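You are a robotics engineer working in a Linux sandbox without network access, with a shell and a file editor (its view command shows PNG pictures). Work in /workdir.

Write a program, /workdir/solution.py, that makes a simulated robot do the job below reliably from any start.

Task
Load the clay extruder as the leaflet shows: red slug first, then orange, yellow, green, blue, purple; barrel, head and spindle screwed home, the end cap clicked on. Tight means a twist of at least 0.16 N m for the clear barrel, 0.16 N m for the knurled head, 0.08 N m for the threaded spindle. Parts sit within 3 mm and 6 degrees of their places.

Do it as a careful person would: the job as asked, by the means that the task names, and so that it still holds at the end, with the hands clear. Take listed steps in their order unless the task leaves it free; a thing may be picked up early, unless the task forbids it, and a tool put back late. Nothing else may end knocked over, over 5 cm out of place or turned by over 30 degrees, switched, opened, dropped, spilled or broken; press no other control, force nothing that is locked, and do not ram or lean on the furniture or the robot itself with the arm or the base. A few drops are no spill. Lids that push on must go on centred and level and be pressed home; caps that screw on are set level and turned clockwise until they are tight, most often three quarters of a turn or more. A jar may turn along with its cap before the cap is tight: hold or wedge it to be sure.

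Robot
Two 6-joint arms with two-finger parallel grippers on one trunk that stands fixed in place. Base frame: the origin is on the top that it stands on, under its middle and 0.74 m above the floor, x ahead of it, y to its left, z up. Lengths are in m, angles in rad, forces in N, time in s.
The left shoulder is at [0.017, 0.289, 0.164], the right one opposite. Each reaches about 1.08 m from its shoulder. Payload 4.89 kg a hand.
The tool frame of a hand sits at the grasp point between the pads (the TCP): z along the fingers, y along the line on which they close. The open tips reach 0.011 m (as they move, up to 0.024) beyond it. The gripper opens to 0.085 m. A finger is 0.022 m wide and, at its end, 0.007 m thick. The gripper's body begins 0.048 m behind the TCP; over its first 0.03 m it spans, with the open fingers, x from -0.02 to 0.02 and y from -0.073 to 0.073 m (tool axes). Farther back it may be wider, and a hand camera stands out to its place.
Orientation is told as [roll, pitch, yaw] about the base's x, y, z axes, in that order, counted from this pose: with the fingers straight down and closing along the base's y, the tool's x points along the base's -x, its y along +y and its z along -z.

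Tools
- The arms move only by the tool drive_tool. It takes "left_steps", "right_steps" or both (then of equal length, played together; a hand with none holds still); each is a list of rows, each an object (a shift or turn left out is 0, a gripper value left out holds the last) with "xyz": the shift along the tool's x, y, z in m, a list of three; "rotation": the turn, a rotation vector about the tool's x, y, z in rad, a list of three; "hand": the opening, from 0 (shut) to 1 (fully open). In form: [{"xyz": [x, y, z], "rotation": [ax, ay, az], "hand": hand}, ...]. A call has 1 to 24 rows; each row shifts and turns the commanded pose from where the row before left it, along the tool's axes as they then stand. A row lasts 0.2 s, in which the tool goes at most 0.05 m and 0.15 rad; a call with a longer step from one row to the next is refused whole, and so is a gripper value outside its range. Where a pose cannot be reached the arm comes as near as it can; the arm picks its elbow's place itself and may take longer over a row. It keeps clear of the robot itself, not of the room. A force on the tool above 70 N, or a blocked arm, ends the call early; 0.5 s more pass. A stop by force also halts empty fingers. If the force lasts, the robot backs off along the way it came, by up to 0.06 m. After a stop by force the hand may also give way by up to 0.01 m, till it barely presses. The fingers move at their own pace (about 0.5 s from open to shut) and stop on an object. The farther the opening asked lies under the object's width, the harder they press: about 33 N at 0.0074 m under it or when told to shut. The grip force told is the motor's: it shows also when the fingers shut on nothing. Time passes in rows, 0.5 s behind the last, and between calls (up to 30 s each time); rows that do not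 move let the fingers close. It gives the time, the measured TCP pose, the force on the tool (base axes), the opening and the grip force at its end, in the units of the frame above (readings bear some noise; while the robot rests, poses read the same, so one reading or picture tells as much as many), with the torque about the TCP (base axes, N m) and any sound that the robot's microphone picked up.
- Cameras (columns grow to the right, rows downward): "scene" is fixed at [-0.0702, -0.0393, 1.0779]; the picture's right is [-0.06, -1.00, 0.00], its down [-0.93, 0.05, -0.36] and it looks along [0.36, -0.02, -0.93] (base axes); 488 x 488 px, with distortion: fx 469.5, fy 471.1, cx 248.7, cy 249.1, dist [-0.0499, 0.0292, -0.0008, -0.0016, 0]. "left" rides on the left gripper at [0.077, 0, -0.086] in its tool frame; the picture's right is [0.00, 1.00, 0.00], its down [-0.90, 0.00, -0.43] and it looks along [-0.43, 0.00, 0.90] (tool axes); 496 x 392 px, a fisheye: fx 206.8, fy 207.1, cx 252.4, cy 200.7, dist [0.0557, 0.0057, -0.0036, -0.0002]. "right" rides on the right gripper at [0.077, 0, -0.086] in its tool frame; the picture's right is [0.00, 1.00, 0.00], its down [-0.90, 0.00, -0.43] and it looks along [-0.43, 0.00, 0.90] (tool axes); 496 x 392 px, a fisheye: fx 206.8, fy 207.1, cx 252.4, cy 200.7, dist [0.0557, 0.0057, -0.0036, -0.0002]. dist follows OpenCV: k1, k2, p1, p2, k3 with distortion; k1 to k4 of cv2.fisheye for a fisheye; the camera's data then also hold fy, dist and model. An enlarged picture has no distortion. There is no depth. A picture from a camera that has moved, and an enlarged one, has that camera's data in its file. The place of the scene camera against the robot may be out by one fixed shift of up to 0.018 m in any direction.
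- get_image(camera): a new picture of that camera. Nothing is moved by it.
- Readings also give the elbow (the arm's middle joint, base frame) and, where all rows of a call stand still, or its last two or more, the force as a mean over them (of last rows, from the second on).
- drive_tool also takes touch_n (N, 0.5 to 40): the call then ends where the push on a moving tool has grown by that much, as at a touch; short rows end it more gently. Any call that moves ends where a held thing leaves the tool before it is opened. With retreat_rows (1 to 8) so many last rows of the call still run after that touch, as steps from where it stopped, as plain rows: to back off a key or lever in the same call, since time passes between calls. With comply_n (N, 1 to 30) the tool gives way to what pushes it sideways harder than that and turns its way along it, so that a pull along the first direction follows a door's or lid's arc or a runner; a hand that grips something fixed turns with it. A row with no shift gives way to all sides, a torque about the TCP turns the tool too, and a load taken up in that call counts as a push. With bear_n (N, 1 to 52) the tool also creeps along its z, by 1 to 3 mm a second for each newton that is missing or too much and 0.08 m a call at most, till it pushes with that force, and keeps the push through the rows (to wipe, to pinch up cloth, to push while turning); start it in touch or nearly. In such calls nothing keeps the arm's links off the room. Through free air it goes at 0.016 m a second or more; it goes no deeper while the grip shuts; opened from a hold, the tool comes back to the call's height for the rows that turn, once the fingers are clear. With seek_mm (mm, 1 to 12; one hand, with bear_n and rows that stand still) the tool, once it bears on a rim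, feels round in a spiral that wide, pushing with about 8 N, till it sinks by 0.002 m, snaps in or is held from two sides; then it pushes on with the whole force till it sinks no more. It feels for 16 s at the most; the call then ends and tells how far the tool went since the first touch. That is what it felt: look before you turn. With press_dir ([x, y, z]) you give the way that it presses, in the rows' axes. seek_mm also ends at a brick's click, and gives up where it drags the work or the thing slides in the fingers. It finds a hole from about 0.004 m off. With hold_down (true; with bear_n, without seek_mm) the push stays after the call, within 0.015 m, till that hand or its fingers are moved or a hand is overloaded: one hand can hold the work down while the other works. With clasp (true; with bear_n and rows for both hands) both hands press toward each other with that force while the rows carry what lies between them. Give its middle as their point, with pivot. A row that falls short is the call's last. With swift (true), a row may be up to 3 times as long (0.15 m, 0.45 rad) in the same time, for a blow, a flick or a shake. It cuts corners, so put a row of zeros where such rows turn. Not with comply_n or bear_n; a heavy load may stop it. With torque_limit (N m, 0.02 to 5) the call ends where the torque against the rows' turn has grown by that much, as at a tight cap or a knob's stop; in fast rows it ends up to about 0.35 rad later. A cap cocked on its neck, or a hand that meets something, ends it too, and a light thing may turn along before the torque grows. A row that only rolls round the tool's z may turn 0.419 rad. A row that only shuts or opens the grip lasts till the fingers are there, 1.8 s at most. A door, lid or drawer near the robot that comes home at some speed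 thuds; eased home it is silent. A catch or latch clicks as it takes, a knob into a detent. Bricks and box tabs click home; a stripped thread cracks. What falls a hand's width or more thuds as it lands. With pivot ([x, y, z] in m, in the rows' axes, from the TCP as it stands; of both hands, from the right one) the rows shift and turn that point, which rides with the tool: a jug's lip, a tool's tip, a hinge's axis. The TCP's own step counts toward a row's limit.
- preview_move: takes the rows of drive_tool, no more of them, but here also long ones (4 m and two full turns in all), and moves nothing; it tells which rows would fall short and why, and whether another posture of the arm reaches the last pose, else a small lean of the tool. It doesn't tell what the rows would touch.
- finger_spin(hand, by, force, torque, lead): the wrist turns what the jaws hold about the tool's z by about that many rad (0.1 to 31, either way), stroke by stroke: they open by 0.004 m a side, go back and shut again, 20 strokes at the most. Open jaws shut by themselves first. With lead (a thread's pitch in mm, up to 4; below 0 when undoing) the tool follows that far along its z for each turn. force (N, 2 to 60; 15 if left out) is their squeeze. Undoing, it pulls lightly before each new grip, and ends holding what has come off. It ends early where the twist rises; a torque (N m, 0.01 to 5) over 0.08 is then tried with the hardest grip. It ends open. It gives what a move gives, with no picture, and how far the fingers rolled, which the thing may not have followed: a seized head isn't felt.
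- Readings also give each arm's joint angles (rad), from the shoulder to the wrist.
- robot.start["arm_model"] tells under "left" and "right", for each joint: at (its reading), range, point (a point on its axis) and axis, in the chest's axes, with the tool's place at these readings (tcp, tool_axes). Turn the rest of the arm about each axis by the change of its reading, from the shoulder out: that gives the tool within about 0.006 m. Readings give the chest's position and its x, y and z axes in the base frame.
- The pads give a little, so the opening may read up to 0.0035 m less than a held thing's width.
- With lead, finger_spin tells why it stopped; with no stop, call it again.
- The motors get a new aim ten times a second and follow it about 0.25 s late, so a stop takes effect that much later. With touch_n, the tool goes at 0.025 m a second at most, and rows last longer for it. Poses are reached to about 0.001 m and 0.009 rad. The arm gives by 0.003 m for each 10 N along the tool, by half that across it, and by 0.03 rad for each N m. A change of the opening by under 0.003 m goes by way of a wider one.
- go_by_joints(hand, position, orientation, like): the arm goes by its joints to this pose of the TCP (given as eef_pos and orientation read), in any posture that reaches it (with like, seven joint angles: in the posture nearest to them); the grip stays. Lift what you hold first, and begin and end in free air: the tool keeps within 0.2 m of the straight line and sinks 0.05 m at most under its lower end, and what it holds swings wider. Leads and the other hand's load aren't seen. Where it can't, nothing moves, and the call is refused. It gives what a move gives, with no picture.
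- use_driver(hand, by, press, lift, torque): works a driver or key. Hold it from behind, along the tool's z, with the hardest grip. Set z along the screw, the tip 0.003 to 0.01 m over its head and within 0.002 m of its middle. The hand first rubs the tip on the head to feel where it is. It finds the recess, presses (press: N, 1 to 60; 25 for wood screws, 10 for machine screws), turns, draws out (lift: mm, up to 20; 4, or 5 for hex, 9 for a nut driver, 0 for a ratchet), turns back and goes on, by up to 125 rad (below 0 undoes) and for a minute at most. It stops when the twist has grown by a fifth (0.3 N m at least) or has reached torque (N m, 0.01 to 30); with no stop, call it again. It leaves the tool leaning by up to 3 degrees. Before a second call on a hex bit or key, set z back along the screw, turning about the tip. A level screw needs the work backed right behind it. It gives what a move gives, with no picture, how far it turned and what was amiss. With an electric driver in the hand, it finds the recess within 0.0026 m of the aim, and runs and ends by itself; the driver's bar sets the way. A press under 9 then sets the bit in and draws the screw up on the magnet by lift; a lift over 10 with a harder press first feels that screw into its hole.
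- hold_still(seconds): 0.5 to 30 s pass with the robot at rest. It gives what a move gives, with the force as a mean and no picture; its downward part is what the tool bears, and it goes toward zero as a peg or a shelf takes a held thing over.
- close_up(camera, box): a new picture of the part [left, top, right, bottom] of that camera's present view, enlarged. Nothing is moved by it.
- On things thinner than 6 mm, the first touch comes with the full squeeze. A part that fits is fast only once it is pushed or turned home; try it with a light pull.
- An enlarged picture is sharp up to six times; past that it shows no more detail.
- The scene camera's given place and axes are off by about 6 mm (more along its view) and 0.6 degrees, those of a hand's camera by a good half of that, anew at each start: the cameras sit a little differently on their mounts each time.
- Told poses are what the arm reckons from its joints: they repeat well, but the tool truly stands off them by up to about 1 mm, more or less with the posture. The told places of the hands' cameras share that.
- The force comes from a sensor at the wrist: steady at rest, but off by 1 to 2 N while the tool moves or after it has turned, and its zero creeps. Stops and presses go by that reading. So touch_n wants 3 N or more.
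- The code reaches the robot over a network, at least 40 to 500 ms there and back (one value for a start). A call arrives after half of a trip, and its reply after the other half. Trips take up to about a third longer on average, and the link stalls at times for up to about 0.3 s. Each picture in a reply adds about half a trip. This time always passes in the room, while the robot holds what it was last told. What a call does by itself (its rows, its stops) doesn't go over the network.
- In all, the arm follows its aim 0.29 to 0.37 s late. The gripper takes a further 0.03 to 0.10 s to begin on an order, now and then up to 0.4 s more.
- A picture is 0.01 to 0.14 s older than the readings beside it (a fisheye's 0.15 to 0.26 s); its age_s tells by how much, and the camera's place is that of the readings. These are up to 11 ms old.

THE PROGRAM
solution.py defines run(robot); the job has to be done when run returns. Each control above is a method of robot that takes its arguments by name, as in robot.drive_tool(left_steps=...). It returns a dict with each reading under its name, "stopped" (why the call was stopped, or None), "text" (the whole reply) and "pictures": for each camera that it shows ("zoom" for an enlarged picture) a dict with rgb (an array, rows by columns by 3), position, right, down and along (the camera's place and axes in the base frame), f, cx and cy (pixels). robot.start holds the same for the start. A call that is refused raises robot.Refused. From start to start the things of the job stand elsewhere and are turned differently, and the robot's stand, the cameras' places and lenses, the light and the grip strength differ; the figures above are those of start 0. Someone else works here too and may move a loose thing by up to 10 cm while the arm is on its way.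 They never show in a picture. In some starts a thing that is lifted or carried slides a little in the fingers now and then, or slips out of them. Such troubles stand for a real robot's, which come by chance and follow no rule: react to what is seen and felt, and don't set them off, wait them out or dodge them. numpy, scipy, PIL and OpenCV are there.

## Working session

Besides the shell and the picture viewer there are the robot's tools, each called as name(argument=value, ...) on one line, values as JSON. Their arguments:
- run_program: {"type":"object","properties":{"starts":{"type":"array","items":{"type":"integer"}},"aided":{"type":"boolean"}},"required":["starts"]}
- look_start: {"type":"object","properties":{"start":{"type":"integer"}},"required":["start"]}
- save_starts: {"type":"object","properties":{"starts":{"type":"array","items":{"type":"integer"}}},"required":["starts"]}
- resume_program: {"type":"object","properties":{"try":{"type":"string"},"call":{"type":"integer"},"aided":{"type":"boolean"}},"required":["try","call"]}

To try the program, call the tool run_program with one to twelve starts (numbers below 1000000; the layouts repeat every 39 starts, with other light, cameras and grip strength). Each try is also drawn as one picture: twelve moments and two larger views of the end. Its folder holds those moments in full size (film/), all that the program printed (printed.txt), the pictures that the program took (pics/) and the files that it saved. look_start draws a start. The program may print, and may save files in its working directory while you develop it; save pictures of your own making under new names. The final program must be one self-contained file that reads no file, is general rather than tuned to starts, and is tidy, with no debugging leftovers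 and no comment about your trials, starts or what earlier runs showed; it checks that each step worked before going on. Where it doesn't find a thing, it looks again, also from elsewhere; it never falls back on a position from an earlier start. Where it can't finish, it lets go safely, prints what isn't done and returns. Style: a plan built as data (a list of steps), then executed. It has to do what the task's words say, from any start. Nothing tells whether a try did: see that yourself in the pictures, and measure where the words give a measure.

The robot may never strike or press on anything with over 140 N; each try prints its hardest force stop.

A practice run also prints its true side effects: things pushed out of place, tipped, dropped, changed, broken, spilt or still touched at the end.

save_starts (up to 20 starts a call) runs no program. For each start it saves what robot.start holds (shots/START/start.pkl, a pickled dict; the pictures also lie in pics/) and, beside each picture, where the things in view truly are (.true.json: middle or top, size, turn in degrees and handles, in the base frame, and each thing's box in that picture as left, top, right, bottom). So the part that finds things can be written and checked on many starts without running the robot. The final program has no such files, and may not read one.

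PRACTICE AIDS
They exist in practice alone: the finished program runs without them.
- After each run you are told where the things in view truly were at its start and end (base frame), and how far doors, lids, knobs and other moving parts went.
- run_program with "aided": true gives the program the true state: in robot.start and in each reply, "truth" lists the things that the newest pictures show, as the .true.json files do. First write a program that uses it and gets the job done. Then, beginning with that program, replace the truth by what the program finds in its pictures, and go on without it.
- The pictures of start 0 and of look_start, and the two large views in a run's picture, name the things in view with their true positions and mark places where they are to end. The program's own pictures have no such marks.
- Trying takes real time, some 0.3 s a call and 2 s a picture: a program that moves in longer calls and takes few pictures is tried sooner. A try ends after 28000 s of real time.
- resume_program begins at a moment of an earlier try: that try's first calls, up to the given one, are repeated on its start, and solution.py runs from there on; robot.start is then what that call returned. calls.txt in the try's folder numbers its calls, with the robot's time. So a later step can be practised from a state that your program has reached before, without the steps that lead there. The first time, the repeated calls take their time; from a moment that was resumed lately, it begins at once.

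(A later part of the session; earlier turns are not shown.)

run_program(starts=[1,2,4,5,8,9,15,22,49,53,56,59], aided=true)

```text
start 1: the program ran to its end; ended at 1581 s after 803 calls; force stops 0; side effects: none; picture: runs/048_start1/film.png
truly, at the start (base frame, m): brass die middle [0.364, 0.114, 0.006], turned 26.0 degrees; seal ring middle [0.377, -0.01, 0.004], turned 129.0 degrees; red clay slug middle [0.152, -0.298, 0.009], turned 87.0 degrees; orange clay slug middle [0.253, -0.436, 0.006], turned 64.0 degrees; yellow clay slug middle [0.125, -0.152, 0.006], turned 129.0 degrees; green clay slug middle [0.518, -0.289, 0.006], turned 54.0 degrees; blue clay slug middle [0.145, -0.089, 0.006], turned -102.0 degrees; purple clay slug middle [0.396, -0.076, 0.006], turned 83.0 degrees; white piston middle [0.377, 0.228, 0.008], turned 106.0 degrees; hand wheel middle [0.422, -0.172, 0.006], turned -80.0 degrees; clear barrel middle [0.034, -0.129, 0.056], turned -43.0 degrees; knurled head middle [0.202, 0.084, 0.011], turned 71.0 degrees; threaded spindle middle [0.331, -0.24, 0.058], turned -105.0 degrees; teal end cap middle [0.081, 0.098, 0.008], turned -154.0 degrees; extruder leaflet middle [0.572, -0.043, 0.133], turned -91.0 degrees; drilled pine block middle [0.331, -0.24, 0.018], turned -105.0 degrees
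truly, at the end (base frame, m): brass die middle [0.26, -0.05, 0.065], turned 26.0 degrees; seal ring middle [0.261, -0.05, 0.066], turned 129.0 degrees; red clay slug middle [0.26, -0.051, 0.076], turned 37.0 degrees; orange clay slug middle [0.26, -0.051, 0.088], turned 150.0 degrees; yellow clay slug middle [0.26, -0.05, 0.1], turned 112.0 degrees; green clay slug middle [0.259, -0.05, 0.112], turned 97.0 degrees; blue clay slug middle [0.26, -0.051, 0.124], turned -107.0 degrees; purple clay slug middle [0.26, -0.05, 0.136], turned 96.0 degrees; white piston middle [0.26, -0.05, 0.15], turned 91.0 degrees; hand wheel middle [0.26, -0.049, 0.25], turned 30.0 degrees; clear barrel middle [0.26, -0.05, 0.108], turned -72.0 degrees; knurled head middle [0.26, -0.05, 0.164], turned 56.0 degrees; threaded spindle middle [0.26, -0.05, 0.213], turned -72.0 degrees; teal end cap middle [0.26, -0.05, 0.264], turned 175.0 degrees; white glazed tile middle [0.219, -0.271, 0.003], turned -94.0 degrees; drilled pine block middle [0.331, -0.24, 0.018], turned -105.0 degrees
make room for the red slug: it slipped out of the fingers
load the yellow slug: it slipped out of the fingers
load the green slug: it slipped out of the fingers
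screw on the spindle: it slipped out of the fingers
seat the hand wheel: it slipped out of the fingers
The extruder is loaded.

start 2: the program ran to its end; ended at 1409 s after 705 calls; force stops 0; side effects: none; picture: runs/048_start2/film.png
truly, at the start (base frame, m): brass die middle [0.419, -0.149, 0.006], turned -123.0 degrees; seal ring middle [0.123, -0.043, 0.004], turned -18.0 degrees; red clay slug middle [0.469, -0.07, 0.006], turned -161.0 degrees; orange clay slug middle [0.129, 0.058, 0.006], turned 50.0 degrees; yellow clay slug middle [0.414, 0.001, 0.006], turned -69.0 degrees; green clay slug middle [0.377, -0.339, 0.006], turned -155.0 degrees; blue clay slug middle [0.326, 0.014, 0.006], turned 132.0 degrees; purple clay slug middle [0.321, -0.257, 0.012], turned 16.0 degrees; white piston middle [0.342, 0.218, 0.008], turned -140.0 degrees; hand wheel middle [0.465, -0.384, 0.006], turned -108.0 degrees; clear barrel middle [0.251, 0.05, 0.056], turned 38.0 degrees; knurled head middle [0.407, 0.071, 0.011], turned -49.0 degrees; threaded spindle middle [0.423, -0.237, 0.058], turned -79.0 degrees; teal end cap middle [0.147, 0.115, 0.008], turned -179.0 degrees; extruder leaflet middle [0.615, -0.108, 0.133], turned -88.0 degrees; drilled pine block middle [0.423, -0.237, 0.018], turned -79.0 degrees
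truly, at the end (base frame, m): brass die middle [0.31, -0.1, 0.065], turned -109.0 degrees; seal ring middle [0.31, -0.1, 0.066], turned -48.0 degrees; red clay slug middle [0.309, -0.1, 0.076], turned -165.0 degrees; orange clay slug middle [0.31, -0.101, 0.088], turned 17.0 degrees; yellow clay slug middle [0.31, -0.1, 0.1], turned -61.0 degrees; green clay slug middle [0.31, -0.1, 0.112], turned -101.0 degrees; blue clay slug middle [0.31, -0.1, 0.124], turned -50.0 degrees; purple clay slug middle [0.309, -0.1, 0.136], turned 47.0 degrees; white piston middle [0.31, -0.1, 0.15], turned -168.0 degrees; hand wheel middle [0.31, -0.1, 0.25], turned -64.0 degrees; clear barrel middle [0.31, -0.1, 0.108], turned 36.0 degrees; knurled head middle [0.31, -0.1, 0.164], turned -66.0 degrees; threaded spindle middle [0.31, -0.1, 0.213], turned -118.0 degrees; teal end cap middle [0.31, -0.1, 0.264], turned 151.0 degrees; extruder leaflet middle [0.615, -0.108, 0.133], turned -88.0 degrees; drilled pine block middle [0.423, -0.237, 0.018], turned -79.0 degrees
screw on the barrel: it slipped out of the fingers
screw on the barrel: the barrel is no longer where it was
screw on the barrel: the barrel is no longer where it was
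screw on the barrel: the barrel is no longer where it was
load the red slug: it slipped out of the fingers
load the yellow slug: the fingers met something on the way to the yellow slug
screw on the spindle: it slipped out of the fingers
The extruder is loaded.

start 4: the program ran to its end; ended at 1370 s after 765 calls; force stops 0; side effects: none; picture: runs/048_start4/film.png
truly, at the start (base frame, m): brass die middle [0.023, -0.156, 0.006], turned 117.0 degrees; seal ring middle [0.3, 0.199, 0.004], turned -110.0 degrees; red clay slug middle [0.138, -0.209, 0.012], turned 44.0 degrees; orange clay slug middle [0.164, -0.04, 0.006], turned 87.0 degrees; yellow clay slug middle [0.393, -0.061, 0.006], turned -25.0 degrees; green clay slug middle [0.311, -0.422, 0.006], turned -18.0 degrees; blue clay slug middle [0.216, -0.386, 0.006], turned 76.0 degrees; purple clay slug middle [0.3, -0.145, 0.006], turned 133.0 degrees; white piston middle [0.232, 0.114, 0.008], turned 91.0 degrees; hand wheel middle [0.415, -0.328, 0.006], turned -170.0 degrees; clear barrel middle [0.228, 0.184, 0.056], turned -88.0 degrees; knurled head middle [0.377, 0.01, 0.011], turned -28.0 degrees; threaded spindle middle [0.377, -0.211, 0.058], turned -113.0 degrees; teal end cap middle [0.26, 0.052, 0.008], turned 15.0 degrees; extruder leaflet middle [0.568, -0.02, 0.133], turned -92.0 degrees; drilled pine block middle [0.377, -0.211, 0.018], turned -113.0 degrees
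truly, at the end (base frame, m): brass die middle [0.26, -0.05, 0.065], turned 79.0 degrees; seal ring middle [0.26, -0.05, 0.066], turned -126.0 degrees; red clay slug middle [0.26, -0.05, 0.076], turned 42.0 degrees; orange clay slug middle [0.26, -0.049, 0.088], turned 72.0 degrees; yellow clay slug middle [0.261, -0.05, 0.1], turned -79.0 degrees; green clay slug middle [0.26, -0.049, 0.112], turned 58.0 degrees; blue clay slug middle [0.26, -0.051, 0.124], turned 103.0 degrees; purple clay slug middle [0.259, -0.05, 0.136], turned 144.0 degrees; white piston middle [0.26, -0.05, 0.15], turned 71.0 degrees; hand wheel middle [0.26, -0.051, 0.25], turned -121.0 degrees; clear barrel middle [0.26, -0.05, 0.108], turned -99.0 degrees; knurled head middle [0.26, -0.05, 0.164], turned -23.0 degrees; threaded spindle middle [0.26, -0.05, 0.213], turned -80.0 degrees; teal end cap middle [0.26, -0.05, 0.264], turned 15.0 degrees; extruder leaflet middle [0.568, -0.02, 0.133], turned -92.0 degrees; drilled pine block middle [0.377, -0.211, 0.018], turned -113.0 degrees
make room for the green slug: it slipped out of the fingers
make room for the blue slug: it slipped out of the fingers
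seat the die: it slipped out of the fingers
screw on the barrel: it slipped out of the fingers
load the yellow slug: it slipped out of the fingers
seat the hand wheel: it slipped out of the fingers
The extruder is loaded.

start 5: the program ran to its end; ended at 1329 s after 721 calls; force stops 0; side effects: none; picture: runs/048_start5/film.png
truly, at the start (base frame, m): brass die middle [0.083, -0.144, 0.006], turned -101.0 degrees; seal ring middle [0.093, -0.065, 0.004], turned 29.0 degrees; red clay slug middle [0.185, -0.083, 0.006], turned 17.0 degrees; orange clay slug middle [0.079, -0.267, 0.006], turned 104.0 degrees; yellow clay slug middle [0.304, -0.392, 0.006], turned -175.0 degrees; green clay slug middle [0.147, -0.021, 0.006], turned 165.0 degrees; blue clay slug middle [0.105, -0.197, 0.006], turned 82.0 degrees; purple clay slug middle [0.097, 0.018, 0.006], turned -88.0 degrees; white piston middle [0.258, 0.123, 0.008], turned 4.0 degrees; hand wheel middle [0.378, -0.344, 0.006], turned 164.0 degrees; clear barrel middle [0.16, 0.145, 0.056], turned 67.0 degrees; knurled head middle [0.359, 0.028, 0.011], turned 112.0 degrees; threaded spindle middle [0.373, -0.149, 0.058], turned -79.0 degrees; teal end cap middle [0.233, 0.203, 0.008], turned 0.0 degrees; extruder leaflet middle [0.526, -0.088, 0.133], turned -90.0 degrees; drilled pine block middle [0.373, -0.149, 0.018], turned -79.0 degrees
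truly, at the end (base frame, m): brass die middle [0.26, -0.05, 0.065], turned -116.0 degrees; seal ring middle [0.26, -0.05, 0.066], turned 15.0 degrees; red clay slug middle [0.261, -0.05, 0.076], turned 8.0 degrees; orange clay slug middle [0.26, -0.051, 0.088], turned 132.0 degrees; yellow clay slug middle [0.259, -0.05, 0.1], turned -106.0 degrees; green clay slug middle [0.26, -0.05, 0.112], turned 148.0 degrees; blue clay slug middle [0.26, -0.05, 0.124], turned 90.0 degrees; purple clay slug middle [0.259, -0.049, 0.136], turned -157.0 degrees; white piston middle [0.26, -0.05, 0.15], turned -10.0 degrees; hand wheel middle [0.26, -0.05, 0.25], turned -136.0 degrees; clear barrel middle [0.26, -0.05, 0.108], turned 42.0 degrees; knurled head middle [0.26, -0.05, 0.164], turned 136.0 degrees; threaded spindle middle [0.26, -0.05, 0.213], turned -61.0 degrees; teal end cap middle [0.26, -0.05, 0.264], turned -16.0 degrees; extruder leaflet middle [0.526, -0.088, 0.133], turned -90.0 degrees; drilled pine block middle [0.373, -0.149, 0.018], turned -79.0 degrees
make room for the orange slug: it slipped out of the fingers
make room for the blue slug: it slipped out of the fingers
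load the red slug: it slipped out of the fingers
screw on the head: it slipped out of the fingers
screw on the spindle: it slipped out of the fingers
The extruder is loaded.

start 8: the program ran to its end; ended at 1407 s after 712 calls; force stops 0; side effects: none; picture: runs/048_start8/film.png
truly, at the start (base frame, m): brass die middle [0.166, -0.044, 0.006], turned -14.0 degrees; seal ring middle [0.348, -0.107, 0.004], turned -94.0 degrees; red clay slug middle [0.412, -0.228, 0.006], turned 42.0 degrees; orange clay slug middle [0.4, -0.312, 0.006], turned -45.0 degrees; yellow clay slug middle [0.225, -0.164, 0.012], turned -109.0 degrees; green clay slug middle [0.076, -0.104, 0.006], turned -18.0 degrees; blue clay slug middle [0.134, -0.253, 0.012], turned 14.0 degrees; purple clay slug middle [0.428, -0.08, 0.006], turned 76.0 degrees; white piston middle [0.361, 0.046, 0.008], turned 149.0 degrees; hand wheel middle [0.31, -0.314, 0.006], turned 51.0 degrees; clear barrel middle [0.199, 0.213, 0.017], turned -108.0 degrees; knurled head middle [0.345, 0.218, 0.011], turned 178.0 degrees; threaded spindle middle [0.312, -0.191, 0.058], turned -114.0 degrees; teal end cap middle [0.28, 0.102, 0.008], turned -30.0 degrees; extruder leaflet middle [0.563, -0.042, 0.133], turned -89.0 degrees; drilled pine block middle [0.312, -0.191, 0.018], turned -114.0 degrees
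truly, at the end (base frame, m): brass die middle [0.26, -0.05, 0.065], turned -29.0 degrees; seal ring middle [0.26, -0.051, 0.066], turned -80.0 degrees; red clay slug middle [0.261, -0.05, 0.076], turned 64.0 degrees; orange clay slug middle [0.26, -0.049, 0.088], turned -4.0 degrees; yellow clay slug middle [0.26, -0.051, 0.1], turned -89.0 degrees; green clay slug middle [0.259, -0.049, 0.112], turned 158.0 degrees; blue clay slug middle [0.26, -0.049, 0.124], turned -33.0 degrees; purple clay slug middle [0.26, -0.05, 0.136], turned 52.0 degrees; white piston middle [0.26, -0.049, 0.15], turned 142.0 degrees; hand wheel middle [0.26, -0.05, 0.25], turned 95.0 degrees; clear barrel middle [0.26, -0.05, 0.108], turned 96.0 degrees; knurled head middle [0.26, -0.05, 0.164], turned 162.0 degrees; threaded spindle middle [0.26, -0.05, 0.213], turned -82.0 degrees; teal end cap middle [0.26, -0.05, 0.264], turned -42.0 degrees; extruder leaflet middle [0.563, -0.042, 0.133], turned -89.0 degrees; drilled pine block middle [0.312, -0.191, 0.018], turned -114.0 degrees
make room for the end cap: the fingers missed the end cap
load the green slug: it slipped out of the fingers
load the purple slug: it slipped out of the fingers
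load the piston: it slipped out of the fingers
The extruder is loaded.

start 9: the program ran to its end; ended at 1431 s after 833 calls; force stops 0; side effects: none; picture: runs/048_start9/film.png
truly, at the start (base frame, m): brass die middle [0.488, -0.215, 0.006], turned -69.0 degrees; seal ring middle [0.268, 0.116, 0.004], turned 165.0 degrees; red clay slug middle [0.442, -0.106, 0.006], turned 1.0 degrees; orange clay slug middle [0.264, -0.062, 0.011], turned 99.0 degrees; yellow clay slug middle [0.437, -0.399, 0.006], turned -46.0 degrees; green clay slug middle [0.343, -0.37, 0.01], turned 131.0 degrees; blue clay slug middle [0.104, -0.225, 0.006], turned -23.0 degrees; purple clay slug middle [0.255, -0.136, 0.006], turned 60.0 degrees; white piston middle [0.469, -0.043, 0.008], turned 151.0 degrees; hand wheel middle [0.412, -0.32, 0.006], turned 73.0 degrees; clear barrel middle [0.186, -0.02, 0.056], turned -130.0 degrees; knurled head middle [0.337, -0.008, 0.011], turned 42.0 degrees; threaded spindle middle [0.39, -0.209, 0.058], turned -97.0 degrees; teal end cap middle [0.128, 0.206, 0.008], turned 53.0 degrees; extruder leaflet middle [0.624, -0.13, 0.133], turned -91.0 degrees; drilled pine block middle [0.39, -0.209, 0.018], turned -97.0 degrees
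truly, at the end (base frame, m): brass die middle [0.31, -0.1, 0.065], turned -39.0 degrees; seal ring middle [0.31, -0.1, 0.066], turned 135.0 degrees; red clay slug middle [0.311, -0.101, 0.076], turned 32.0 degrees; orange clay slug middle [0.311, -0.1, 0.088], turned 63.0 degrees; yellow clay slug middle [0.309, -0.1, 0.1], turned -3.0 degrees; green clay slug middle [0.31, -0.1, 0.112], turned 179.0 degrees; blue clay slug middle [0.309, -0.1, 0.124], turned -30.0 degrees; purple clay slug middle [0.31, -0.101, 0.136], turned 38.0 degrees; white piston middle [0.31, -0.1, 0.15], turned 150.0 degrees; hand wheel middle [0.412, -0.32, 0.006], turned 73.0 degrees; clear barrel middle [0.31, -0.1, 0.108], turned -145.0 degrees; knurled head middle [0.31, -0.1, 0.164], turned 28.0 degrees; threaded spindle middle [0.353, -0.202, 0.011], turned 32.0 degrees; teal end cap middle [0.128, 0.206, 0.008], turned 53.0 degrees; drilled pine block middle [0.402, -0.175, 0.018], turned -85.0 degrees; white glazed tile middle [0.28, -0.3, 0.003], turned -90.0 degrees
load the red slug: it slipped out of the fingers
load the orange slug: it slipped out of the fingers
load the yellow slug: it slipped out of the fingers
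load the piston: it slipped out of the fingers
screw on the head: it slipped out of the fingers
screw on the spindle: it slipped out of the fingers
screw on the spindle: the spindle is no longer where it was
screw on the spindle: the spindle is no longer where it was
screw on the spindle: the spindle is no longer where it was
screw on the spindle: the spindle is no longer where it was
screw on the spindle: no way to grip the spindle
Not done: screw on the spindle, seat the hand wheel, click on the end cap

start 15: the program ran to its end; ended at 1149 s after 595 calls; force stops 0; side effects: none; picture: runs/048_start15/film.png
truly, at the start (base frame, m): brass die middle [0.431, -0.087, 0.006], turned -97.0 degrees; seal ring middle [0.195, -0.129, 0.004], turned -131.0 degrees; red clay slug middle [0.105, 0.006, 0.006], turned 46.0 degrees; orange clay slug middle [0.389, 0.001, 0.006], turned -121.0 degrees; yellow clay slug middle [0.327, -0.334, 0.006], turned -129.0 degrees; green clay slug middle [0.132, -0.224, 0.01], turned 135.0 degrees; blue clay slug middle [0.296, -0.149, 0.006], turned 2.0 degrees; purple clay slug middle [0.283, 0.067, 0.006], turned 16.0 degrees; white piston middle [0.218, 0.102, 0.008], turned 112.0 degrees; hand wheel middle [0.377, -0.244, 0.006], turned 175.0 degrees; clear barrel middle [0.368, 0.304, 0.056], turned 11.0 degrees; knurled head middle [0.08, -0.115, 0.011], turned -41.0 degrees; threaded spindle middle [0.357, -0.144, 0.058], turned -59.0 degrees; teal end cap middle [0.436, -0.001, 0.008], turned 40.0 degrees; extruder leaflet middle [0.57, -0.062, 0.133], turned -90.0 degrees; drilled pine block middle [0.357, -0.144, 0.018], turned -59.0 degrees
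truly, at the end (base frame, m): brass die middle [0.26, -0.05, 0.065], turned -82.0 degrees; seal ring middle [0.26, -0.05, 0.066], turned -131.0 degrees; orange clay slug middle [0.259, -0.05, 0.088], turned -132.0 degrees; yellow clay slug middle [0.26, -0.05, 0.1], turned -74.0 degrees; blue clay slug middle [0.26, -0.05, 0.124], turned 11.0 degrees; purple clay slug middle [0.259, -0.049, 0.136], turned -7.0 degrees; white piston middle [0.26, -0.05, 0.15], turned 98.0 degrees; hand wheel middle [0.26, -0.05, 0.25], turned -155.0 degrees; clear barrel middle [0.26, -0.05, 0.108], turned 3.0 degrees; knurled head middle [0.26, -0.05, 0.164], turned -57.0 degrees; threaded spindle middle [0.26, -0.05, 0.213], turned -36.0 degrees; teal end cap middle [0.26, -0.05, 0.264], turned 52.0 degrees; drilled pine block middle [0.357, -0.144, 0.018], turned -59.0 degrees; white glazed tile middle [0.198, -0.259, 0.003], turned -84.0 degrees; extruder leaflet middle [0.57, -0.062, 0.133], turned -90.0 degrees
make room for the green slug: it slipped out of the fingers
screw on the barrel: it slipped out of the fingers
The extruder is loaded.

start 22: the program ran to its end; ended at 1339 s after 750 calls; force stops 0; side effects: none; picture: runs/048_start22/film.png
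truly, at the start (base frame, m): brass die middle [0.164, -0.329, 0.006], turned -39.0 degrees; seal ring middle [0.19, -0.228, 0.004], turned 18.0 degrees; red clay slug middle [0.232, -0.102, 0.006], turned 156.0 degrees; orange clay slug middle [0.271, -0.199, 0.014], turned -6.0 degrees; yellow clay slug middle [0.459, -0.276, 0.006], turned -120.0 degrees; green clay slug middle [0.235, -0.403, 0.012], turned 163.0 degrees; blue clay slug middle [0.153, -0.135, 0.006], turned 59.0 degrees; purple clay slug middle [0.409, -0.216, 0.006], turned 76.0 degrees; white piston middle [0.063, -0.102, 0.008], turned -47.0 degrees; hand wheel middle [0.363, -0.54, 0.006], turned 171.0 degrees; clear barrel middle [0.317, 0.016, 0.056], turned -161.0 degrees; knurled head middle [0.434, 0.051, 0.011], turned -30.0 degrees; threaded spindle middle [0.428, -0.354, 0.058], turned -81.0 degrees; teal end cap middle [0.172, 0.004, 0.008], turned 157.0 degrees; extruder leaflet middle [0.609, -0.191, 0.133], turned -88.0 degrees; drilled pine block middle [0.428, -0.354, 0.018], turned -81.0 degrees
truly, at the end (base frame, m): brass die middle [0.31, -0.2, 0.065], turned -23.0 degrees; seal ring middle [0.31, -0.2, 0.066], turned 132.0 degrees; red clay slug middle [0.309, -0.2, 0.076], turned 153.0 degrees; orange clay slug middle [0.31, -0.201, 0.088], turned -16.0 degrees; yellow clay slug middle [0.31, -0.2, 0.1], turned -110.0 degrees; green clay slug middle [0.311, -0.201, 0.112], turned -174.0 degrees; blue clay slug middle [0.31, -0.199, 0.124], turned 37.0 degrees; purple clay slug middle [0.311, -0.2, 0.136], turned 74.0 degrees; white piston middle [0.31, -0.2, 0.15], turned -109.0 degrees; hand wheel middle [0.31, -0.2, 0.25], turned -128.0 degrees; clear barrel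 middle [0.31, -0.2, 0.108], turned 171.0 degrees; knurled head middle [0.31, -0.2, 0.164], turned -48.0 degrees; threaded spindle middle [0.31, -0.2, 0.213], turned -49.0 degrees; teal end cap middle [0.31, -0.2, 0.264], turned 112.0 degrees; extruder leaflet middle [0.609, -0.191, 0.133], turned -88.0 degrees; drilled pine block middle [0.428, -0.354, 0.018], turned -81.0 degrees
seat the seal ring: it slipped out of the fingers
load the green slug: it slipped out of the fingers
load the piston: it slipped out of the fingers
screw on the head: it slipped out of the fingers
The extruder is loaded.

start 49: the program ran to its end; ended at 1179 s after 653 calls; force stops 0; side effects: none; picture: runs/048_start49/film.png
truly, at the start (base frame, m): brass die middle [0.199, -0.198, 0.006], turned -144.0 degrees; seal ring middle [0.338, 0.207, 0.004], turned -114.0 degrees; red clay slug middle [0.261, -0.026, 0.006], turned 0.0 degrees; orange clay slug middle [0.439, -0.338, 0.006], turned -117.0 degrees; yellow clay slug middle [0.223, -0.507, 0.006], turned 103.0 degrees; green clay slug middle [0.067, -0.208, 0.006], turned -151.0 degrees; blue clay slug middle [0.179, -0.368, 0.006], turned 128.0 degrees; purple clay slug middle [0.369, -0.032, 0.006], turned 121.0 degrees; white piston middle [0.405, -0.082, 0.008], turned -25.0 degrees; hand wheel middle [0.384, -0.405, 0.006], turned -172.0 degrees; clear barrel middle [0.128, -0.081, 0.056], turned 20.0 degrees; knurled head middle [0.314, 0.007, 0.011], turned -74.0 degrees; threaded spindle middle [0.441, -0.23, 0.058], turned -72.0 degrees; teal end cap middle [0.362, 0.057, 0.008], turned -84.0 degrees; extruder leaflet middle [0.596, -0.217, 0.133], turned -90.0 degrees; white glazed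 tile middle [0.28, -0.35, 0.003], turned -90.0 degrees
truly, at the end (base frame, m): brass die middle [0.31, -0.15, 0.065], turned -144.0 degrees; seal ring middle [0.31, -0.15, 0.066], turned -144.0 degrees; red clay slug middle [0.31, -0.15, 0.076], turned -9.0 degrees; orange clay slug middle [0.309, -0.15, 0.088], turned -89.0 degrees; yellow clay slug middle [0.31, -0.15, 0.1], turned 132.0 degrees; blue clay slug middle [0.31, -0.149, 0.124], turned 149.0 degrees; purple clay slug middle [0.31, -0.149, 0.136], turned 108.0 degrees; white piston middle [0.31, -0.15, 0.15], turned -22.0 degrees; hand wheel middle [0.31, -0.149, 0.25], turned -127.0 degrees; clear barrel middle [0.31, -0.15, 0.108], turned -9.0 degrees; knurled head middle [0.31, -0.15, 0.164], turned -92.0 degrees; threaded spindle middle [0.31, -0.15, 0.213], turned -55.0 degrees; teal end cap middle [0.31, -0.15, 0.264], turned -106.0 degrees; drilled pine block middle [0.441, -0.23, 0.018], turned -72.0 degrees; extruder leaflet middle [0.596, -0.217, 0.133], turned -90.0 degrees; white glazed tile middle [0.28, -0.35, 0.003], turned -90.0 degrees
make room for the blue slug: it slipped out of the fingers
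make room for the end cap: the end cap is no longer where it was
click on the end cap: it slipped out of the fingers
The extruder is loaded.

start 53: the program ran to its end; ended at 1235 s after 693 calls; force stops 0; side effects: none; picture: runs/048_start53/film.png
truly, at the start (base frame, m): brass die middle [0.375, 0.084, 0.006], turned 35.0 degrees; seal ring middle [0.249, -0.001, 0.004], turned 43.0 degrees; red clay slug middle [0.024, -0.21, 0.006], turned 140.0 degrees; orange clay slug middle [0.131, -0.029, 0.006], turned -73.0 degrees; yellow clay slug middle [0.278, -0.363, 0.006], turned -39.0 degrees; green clay slug middle [0.079, -0.279, 0.006], turned 151.0 degrees; blue clay slug middle [0.296, 0.006, 0.006], turned -173.0 degrees; purple clay slug middle [0.046, -0.125, 0.006], turned 88.0 degrees; white piston middle [0.007, 0.123, 0.008], turned -17.0 degrees; hand wheel middle [0.354, -0.41, 0.006], turned 166.0 degrees; clear barrel middle [0.289, -0.205, 0.056], turned 50.0 degrees; knurled head middle [0.29, -0.128, 0.011], turned -2.0 degrees; threaded spindle middle [0.364, -0.161, 0.058], turned -108.0 degrees; teal end cap middle [0.186, 0.009, 0.008], turned -169.0 degrees; extruder leaflet middle [0.51, -0.094, 0.133], turned -90.0 degrees; drilled pine block middle [0.364, -0.161, 0.018], turned -108.0 degrees
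truly, at the end (base frame, m): brass die middle [0.21, -0.1, 0.065], turned 26.0 degrees; seal ring middle [0.21, -0.1, 0.066], turned 43.0 degrees; orange clay slug middle [0.21, -0.1, 0.088], turned -82.0 degrees; yellow clay slug middle [0.211, -0.1, 0.1], turned 14.0 degrees; blue clay slug middle [0.21, -0.099, 0.124], turned -175.0 degrees; hand wheel middle [0.21, -0.1, 0.25], turned -118.0 degrees; clear barrel middle [0.21, -0.1, 0.108], turned 89.0 degrees; knurled head middle [0.21, -0.1, 0.164], turned 69.0 degrees; threaded spindle middle [0.21, -0.1, 0.213], turned -102.0 degrees; teal end cap middle [0.21, -0.1, 0.264], turned 175.0 degrees; drilled pine block middle [0.365, -0.162, 0.018], turned -109.0 degrees; extruder leaflet middle [0.51, -0.094, 0.133], turned -90.0 degrees; white glazed tile middle [0.18, -0.3, 0.003], turned -90.0 degrees
make room for the red slug: it slipped out of the fingers
screw on the barrel: it slipped out of the fingers
The extruder is loaded.

start 56: the program ran to its end; ended at 1008 s after 522 calls; force stops 0; side effects: none; picture: runs/048_start56/film.png
truly, at the start (base frame, m): brass die middle [0.122, 0.177, 0.006], turned 89.0 degrees; seal ring middle [0.398, -0.071, 0.004], turned -71.0 degrees; red clay slug middle [0.464, -0.329, 0.006], turned 143.0 degrees; orange clay slug middle [0.255, 0.051, 0.006], turned -107.0 degrees; yellow clay slug middle [0.149, -0.164, 0.012], turned -117.0 degrees; green clay slug middle [0.301, -0.215, 0.006], turned 79.0 degrees; blue clay slug middle [0.209, 0.008, 0.006], turned -179.0 degrees; purple clay slug middle [0.112, -0.06, 0.006], turned -34.0 degrees; white piston middle [0.332, 0.074, 0.008], turned -92.0 degrees; hand wheel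 middle [0.325, -0.493, 0.006], turned 68.0 degrees; clear barrel middle [0.204, -0.103, 0.056], turned 61.0 degrees; knurled head middle [0.426, 0.208, 0.011], turned -118.0 degrees; threaded spindle middle [0.456, -0.156, 0.058], turned -72.0 degrees; teal end cap middle [0.27, 0.173, 0.008], turned -165.0 degrees; extruder leaflet middle [0.607, -0.15, 0.133], turned -89.0 degrees; drilled pine block middle [0.456, -0.156, 0.018], turned -72.0 degrees
truly, at the end (base frame, m): brass die middle [0.31, -0.1, 0.065], turned 45.0 degrees; seal ring middle [0.31, -0.1, 0.066], turned -71.0 degrees; red clay slug middle [0.311, -0.1, 0.076], turned -159.0 degrees; orange clay slug middle [0.311, -0.1, 0.088], turned -124.0 degrees; yellow clay slug middle [0.311, -0.1, 0.1], turned -127.0 degrees; green clay slug middle [0.31, -0.099, 0.112], turned 102.0 degrees; blue clay slug middle [0.31, -0.1, 0.124], turned 173.0 degrees; purple clay slug middle [0.31, -0.1, 0.136], turned -62.0 degrees; white piston middle [0.311, -0.1, 0.15], turned -108.0 degrees; hand wheel middle [0.31, -0.1, 0.25], turned 141.0 degrees; clear barrel middle [0.31, -0.1, 0.108], turned 50.0 degrees; knurled head middle [0.31, -0.1, 0.164], turned -131.0 degrees; threaded spindle middle [0.31, -0.1, 0.213], turned -52.0 degrees; teal end cap middle [0.31, -0.1, 0.264], turned 166.0 degrees; drilled pine block middle [0.456, -0.156, 0.018], turned -72.0 degrees; extruder leaflet middle [0.607, -0.15, 0.133], turned -89.0 degrees
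screw on the barrel: it slipped out of the fingers
The extruder is loaded.

start 59: the program ran to its end; ended at 1429 s after 744 calls; force stops 0; side effects: none; picture: runs/048_start59/film.png
truly, at the start (base frame, m): brass die middle [0.075, 0.103, 0.006], turned -26.0 degrees; seal ring middle [0.098, -0.054, 0.004], turned -50.0 degrees; red clay slug middle [0.273, -0.117, 0.01], turned 155.0 degrees; orange clay slug middle [0.212, -0.394, 0.006], turned -130.0 degrees; yellow clay slug middle [0.451, -0.284, 0.006], turned -166.0 degrees; green clay slug middle [0.327, 0.038, 0.006], turned 46.0 degrees; blue clay slug middle [0.095, -0.277, 0.006], turned -46.0 degrees; purple clay slug middle [0.478, -0.327, 0.006], turned 106.0 degrees; white piston middle [0.201, 0.13, 0.008], turned -133.0 degrees; hand wheel middle [0.055, -0.204, 0.006], turned -131.0 degrees; clear barrel middle [0.215, 0.2, 0.056], turned 78.0 degrees; knurled head middle [0.354, 0.309, 0.011], turned -100.0 degrees; threaded spindle middle [0.388, -0.208, 0.058], turned -83.0 degrees; teal end cap middle [0.394, 0.133, 0.008], turned 24.0 degrees; extruder leaflet middle [0.556, -0.046, 0.133], turned -90.0 degrees; drilled pine block middle [0.388, -0.208, 0.018], turned -83.0 degrees
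truly, at the end (base frame, m): brass die middle [0.26, -0.05, 0.065], turned -60.0 degrees; seal ring middle [0.259, -0.05, 0.066], turned -20.0 degrees; red clay slug middle [0.26, -0.05, 0.076], turned 174.0 degrees; orange clay slug middle [0.255, -0.061, 0.014], turned -68.0 degrees; yellow clay slug middle [0.451, -0.284, 0.006], turned -166.0 degrees; green clay slug middle [0.327, 0.038, 0.006], turned 46.0 degrees; blue clay slug middle [0.121, -0.159, 0.006], turned -46.0 degrees; purple clay slug middle [0.478, -0.327, 0.006], turned 106.0 degrees; white piston middle [0.201, 0.13, 0.008], turned -133.0 degrees; hand wheel middle [0.16, -0.099, 0.006], turned -144.0 degrees; clear barrel middle [0.26, -0.05, 0.108], turned 68.0 degrees; knurled head middle [0.354, 0.309, 0.011], turned -100.0 degrees; threaded spindle middle [0.388, -0.208, 0.058], turned -83.0 degrees; teal end cap middle [0.394, 0.133, 0.008], turned 24.0 degrees; gear cover middle [0.23, 0.38, 0.013], turned -90.0 degrees; thumb nut middle [0.195, 0.457, 0.009], turned 90.0 degrees
make room for the red slug: it slipped out of the fingers
seat the die: it slipped out of the fingers
load the orange slug: it slipped out of the fingers
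load the orange slug: it slipped out of the fingers
load the orange slug: the orange slug was not found
load the orange slug: the orange slug was not found
load the orange slug: the orange slug was not found
load the orange slug: the orange slug was not found
Not done: load the orange slug, load the yellow slug, load the green slug, load the blue slug, load the purple slug, load the piston, tamp the piston, screw on the head, screw on the spindle, seat the hand wheel, click on the end cap
```

```bash
cd /workdir; sed -n '/INJECT spindle/,$p' runs/048_start9/log.txt | cut -c1-190 | head -40; echo; sed -n '/INJECT orange/,$p' runs/048_start59/log.txt | cut -c1-170 | head -16; echo;  sed -n '/INJECT barrel/,/picked barrel/p' runs/048_start2/log.txt | cut -c1-190; grep -B6 -A3 "met something" runs/048_start2/log.txt | cut -c1-190
```

```text
1030.1 PRINT INJECT spindle call 638 at [ 0.31  -0.1    0.282] op 0.0079 -> ([0.31, -0.1, 0.222], 0)
1030.1 PRINT screw on the spindle: it slipped out of the fingers
1040.0    call 644 drive_tool [ 0.3909 -0.2085  0.1478] F [0.5, 0.6, 0.4] op 0.0079 stopped in row 9 : TOUCH; 
1041.2    call 645 drive_tool [ 0.391  -0.2084  0.1477] F [0.0, -0.1, 0.6] op 0.0079 stopped in row 3 : TOUCH; 
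1058.5    call 646 drive_tool [ 0.3908 -0.2077  0.1457] F [-1.3, -0.2, 7.5] op 0.0077 the right tool went since the first touch: [-0.0004, 0.0007, -0.0019]
1058.5   lowered call 646 face-rests 44.3 xy [0.1 1.3]
1068.0    call 653 drive_tool [ 0.3914 -0.2092  0.1459] F [0.3, -0.3, 0.7] op 0.0077 stopped in row 10 : TOUCH; 
1069.1    call 654 drive_tool [ 0.3914 -0.2092  0.1459] F [-0.2, 0.1, 1.1] op 0.0077 stopped in row 3 : TOUCH; 
1086.4    call 655 drive_tool [ 0.3917 -0.2083  0.1444] F [-1.4, -0.3, 8.9] op 0.0077 the right tool went since the first touch: [0.0, 0.0009, -0.0017]
1086.4   lowered call 655 face-rests 43.0 xy [1.  0.8]
1094.3    call 660 drive_tool [ 0.3908 -0.2086  0.1443] F [0.1, 0.2, 0.6] op 0.0077 stopped in row 11 : TOUCH; 
1095.4    call 661 drive_tool [ 0.3909 -0.2085  0.1443] F [-0.2, 0.5, 0.5] op 0.0077 stopped in row 3 : TOUCH; 
1112.7    call 662 drive_tool [ 0.3914 -0.2089  0.1427] F [-0.5, 0.8, 4.8] op 0.0077 the right tool went since the first touch: [0.0005, -0.0004, -0.0015]
1112.7   lowered call 662 face-rests 41.3 xy [0.6 0.2]
1113.8    call 663 drive_tool [ 0.3917 -0.2089  0.1428] F [-0.3, -0.6, 1.6] op 0.0077 stopped in row 2 : TOUCH; 
1114.9    call 664 drive_tool [ 0.3918 -0.2088  0.1428] F [-0.2, 0.2, 0.4] op 0.0077 stopped in row 3 : TOUCH; 
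1114.9   lowered call 664 face-rests 129.4 xy [0.4 0.1]
1120.6    MOVED threaded spindle [0.31, -0.1, 0.222] -> [0.359, -0.202, 0.032] 124
1120.6    MOVED drilled pine block [0.39, -0.209, 0.018] -> [0.396, -0.21, 0.018] 0
1123.6   examine spindle pic 122 q 0.36 [ 0.4293 -0.2039  0.0527] err [39.8 -1.1 20.3] tilt 89/124 z [-0.009, 0.072]
1142.0   examine spindle pic 125 q 0.61 [ 0.3295 -0.1999  0.0232] err [ 0.8 -0.1 -6.4] tilt 94/124 z [-0.009, 0.072]
1149.9   glance spindle pic 126 q 0.11 moved [-7.3 -0.8  2.7] before err [ 0.8 -0.1 -6.4] tilt 94/124 z [-0.009, 0.072] | after err [ 8.6 -1.4 -6.4] til
1149.9 PRINT screw on the spindle: the spindle is no longer where it was
1160.6   examine spindle pic 128 q 0.53 [ 0.3289 -0.1992  0.0211] err [ 0.1  0.2 -7.6] tilt 96/124 z [-0.009, 0.072]
1175.0   examine spindle pic 131 q 0.24 [ 0.5186 -0.0646  0.043 ] err [179.3 114.2  10.3] tilt 88/124 z [-0.009, 0.072]
1188.2   examine spindle pic 133 q 0.62 [ 0.3272 -0.1997  0.0216] err [ -1.4   0.1 -10.3] tilt 90/124 z [-0.009, 0.072]
1196.1   glance spindle pic 134 q 0.19 moved [-8.1 -0.8  2.2] before err [ -1.4   0.1 -10.3] tilt 90/124 z [-0.009, 0.072] | after err [  6.9  -1.1 -10.3] 
1205.8   picked spindle call 722 square False held [ 0.0076 -0.      0.0153] lean 1.308 op 0.022 F [0.3, 0.6, -0.6]
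1221.5   lowered call 728 face-rests -7.9 xy [ 0.2 -0.7]
1224.3   set down call 730 [ 0.3735 -0.2721  0.0905]
1229.8    MOVED drilled pine block [0.396, -0.21, 0.018] -> [0.398, -0.2, 0.018] 0
1232.9   examine spindle pic 136 q 0.50 [ 0.3913 -0.2031  0.0311] err [-0.2 -0.2 -3.7] tilt 88/53 z [-0.008, 0.075]
1250.6   examine spindle pic 139 q 0.70 [ 0.3901 -0.2131  0.0424] err [-2.2 -9.8  4.3] tilt 82/53 z [-0.008, 0.075]
1262.9   glance spindle pic 140 q 0.22 moved [-5.9 -1.   0.7] before err [-2.2 -9.8  4.3] tilt 82/53 z [-0.008, 0.075] | after err [ -4.2 -15.5   4.4] 
1262.9 PRINT screw on the spindle: the spindle is no longer where it was
1271.6   examine spindle pic 142 q 0.60 [ 0.3948 -0.2149  0.0438] err [ -2.2 -10.4   5.1] tilt 81/53 z [-0.008, 0.075]
1281.5   glance spindle pic 143 q 0.24 moved [-2.3 -2.4  0.2] before err [ -2.2 -10.4   5.1] tilt 81/53 z [-0.008, 0.075] | after err [ -5.2 -11.8   5.1] 
1281.5 PRINT screw on the spindle: the spindle is no longer where it was
1290.3   examine spindle pic 145 q 0.60 [ 0.395  -0.2135  0.0385] err [-1.  -9.3 -0.4] tilt 80/53 z [-0.008, 0.075]
1310.0   examine spindle pic 148 q 0.67 [ 0.3893 -0.2127  0.0418] err [-1.6 -9.7  4. ] tilt 82/53 z [-0.008, 0.075]

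 624.2 PRINT INJECT orange slug call 335 at [ 0.26  -0.05   0.217] op 0.0 -> ([0.237, -0.072, 0.014], 0)
 624.2 PRINT load the orange slug: it slipped out of the fingers
 635.3   inspect orange slug pic 64 q 0.10 off [  0.   0. -12.] err [22.9 22.1 62. ] tilt 2/0 z [0.008, 0.02] [0.237, -0.072, 0.014]
 642.8   inspect orange slug pic 66 q 0.10 off [  0.    0.3 -11.8] err [22.7 22.2 62.2] tilt 0/0 z [0.008, 0.02] [0.237, -0.072, 0.014]
 650.1   examine orange slug pic 68 q 0.12 [ 0.2646 -0.0554  0.221 ] err [ 25.7  11.  206.7] tilt 87/0 z [0.008, 0.02]
 666.1   examine orange slug pic 71 q 0.78 [ 0.2362 -0.0722  0.0214] err [-0.8 -0.5  1.4] tilt 2/0 z [0.008, 0.02]
 674.3   glance orange slug pic 72 q 0.90 moved [-0.3 -0.3  0. ] before err [-0.8 -0.2  0. ] tilt 0/0 z [0.008, 0.02] | after err [-0.4 -0.2  0.1] til
 682.8    call 376 drive_tool [ 0.2294 -0.0798  0.0861] F [1.0, -0.6, -1.1] op 0.0 stopped in row 5 : the held thing left the tool; the commanded pose is now the measured
 682.8 PRINT load the orange slug: it slipped out of the fingers
 691.6    MOVED orange clay slug [0.237, -0.072, 0.014] -> [0.255, -0.061, 0.014] 0
 695.4   inspect orange slug pic 74 q 0.10 off [ -0.2   0.  -11.9] err [ 4.6 11.1 62.1] tilt 2/0 z [0.008, 0.02] [0.255, -0.061, 0.014]
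 707.9   inspect orange slug pic 76 q 0.11 off [  0.1   0.1 -11.7] err [ 4.8 11.1 62.3] tilt 0/0 z [0.008, 0.02] [0.255, -0.061, 0.014]
 717.7   examine orange slug pic 78 q -0.03 [ 0.2329 -0.0469  0.0103] err [-23.9   9.5  -7.1] tilt 55/0 z [0.008, 0.02]
 773.0   examine orange slug pic 87 q 0.26 [ 0.2576 -0.0689  0.0374] err [  2.5 -13.3  20.8] tilt 63/0 z [0.008, 0.02]
 861.1 PRINT load the orange slug: the orange slug was not found
 879.5   inspect orange slug pic 101 q 0.07 off [ 0.3  0.1 -7.2] err [ 4.8 11.1 66.8] tilt 1/0 z [0.008, 0.02] [0.255, -0.061, 0.014]

 308.6 PRINT INJECT barrel call 173 at [ 0.31  -0.101  0.201] op 0.0 -> ([0.323, 0.05, 0.017], 93)
 308.6 PRINT screw on the barrel: it slipped out of the fingers
 321.1   examine barrel pic 44 q 0.33 [ 0.3008 -0.0572  0.1279] err [ -22.1 -162.7  109.1] tilt 88/93 z [-0.013, 0.046]
 340.5   examine barrel pic 47 q 0.71 [0.339  0.0864 0.0182] err [ -1.9 -16.2   1.7] tilt 90/93 z [-0.013, 0.046]
 353.2   glance barrel pic 48 q 0.73 moved [-3.9  2.1 -4. ] before err [ -1.9 -16.2   1.7] tilt 90/93 z [-0.013, 0.046] | after err [ -2.1 -10.1   1.7] 
 353.2 PRINT screw on the barrel: the barrel is no longer where it was
 363.2   examine barrel pic 50 q 0.82 [0.3414 0.0956 0.0129] err [ 0.3 -6.9 -5.9] tilt 88/93 z [-0.013, 0.046]
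 376.8   glance barrel pic 51 q 0.00 moved [-105.1  -59.2   56.1] before err [ 0.3 -6.9 -5.9] tilt 88/93 z [-0.013, 0.046] | after err [ -94.6 -100.    -5.
 376.8 PRINT screw on the barrel: the barrel is no longer where it was
 386.4   examine barrel pic 53 q 0.85 [0.3421 0.0984 0.0083] err [ 0.5 -3.6 -2.7] tilt 96/93 z [-0.013, 0.046]
 395.6   glance barrel pic 54 q 0.03 moved [-5.5 10.2  2.2] before err [ 0.5 -3.6 -2.7] tilt 96/93 z [-0.013, 0.046] | after err [  8.2 -12.6  -2.7] 
 395.6 PRINT screw on the barrel: the barrel is no longer where it was
 405.3   examine barrel pic 56 q 0.85 [0.3417 0.1002 0.0175] err [ 0.1 -2.1  0.6] tilt 90/93 z [-0.013, 0.046]
 415.1   glance barrel pic 57 q 0.69 moved [ 1.3  0.3 -0.2] before err [ 0.1 -2.1  0.6] tilt 90/93 z [-0.013, 0.046] | after err [ 0.9 -1.   0.7] til
 424.3   picked barrel call 234 square False held [ 0.0282 -0.      0.0194] lean 1.569 op 0.0284 F [0.4, 0.4, -0.9]
 666.6   lowered call 333 face-rests 0.6 xy [0.3 0.4]
 677.4   inspect orange slug pic 77 q 0.84 off [ 0.2  0.3 -0.3] err [ 0.5  0.2 -0.3] tilt 0/0 z [0.082, 0.094] [0.31, -0.1, 0.088]
 677.4 DONE load the orange slug call 341 cpu 86
 685.6   examine yellow slug pic 79 q 0.89 [ 0.417  -0.0005  0.0136] err [-0.  -0.5  1.6] tilt 0/0 z [0.0, 0.012]
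 689.9   glance yellow slug pic 80 q 0.88 moved [-0.2  0.1 -0. ] before err [-0.  -0.5  0. ] tilt 0/0 z [0.0, 0.012] | after err [ 0.2 -0.6  0. ] til
 695.8    call 354 drive_tool [ 0.4177 -0.0004  0.0345] F [-0.1, -0.2, 1.3] op 0.0372 stopped in row 3 : TOUCH; 
 695.8 PRINT load the yellow slug: the fingers met something on the way to the yellow slug
 707.4   examine yellow slug pic 82 q 0.90 [ 0.4171 -0.0004  0.013 ] err [ 0.1 -0.4  1. ] tilt 0/0 z [0.0, 0.012]
 712.9   glance yellow slug pic 83 q 0.84 moved [-0.2  0.1 -0. ] before err [ 0.1 -0.4  0. ] tilt 0/0 z [0.0, 0.012] | after err [ 0.3 -0.4  0. ] til
 720.8   picked yellow slug call 370 square True held [ 0.0002 -0.      0.0182] lean -0.002 op 0.0211 F [-0.2, 0.1, -0.6]
```

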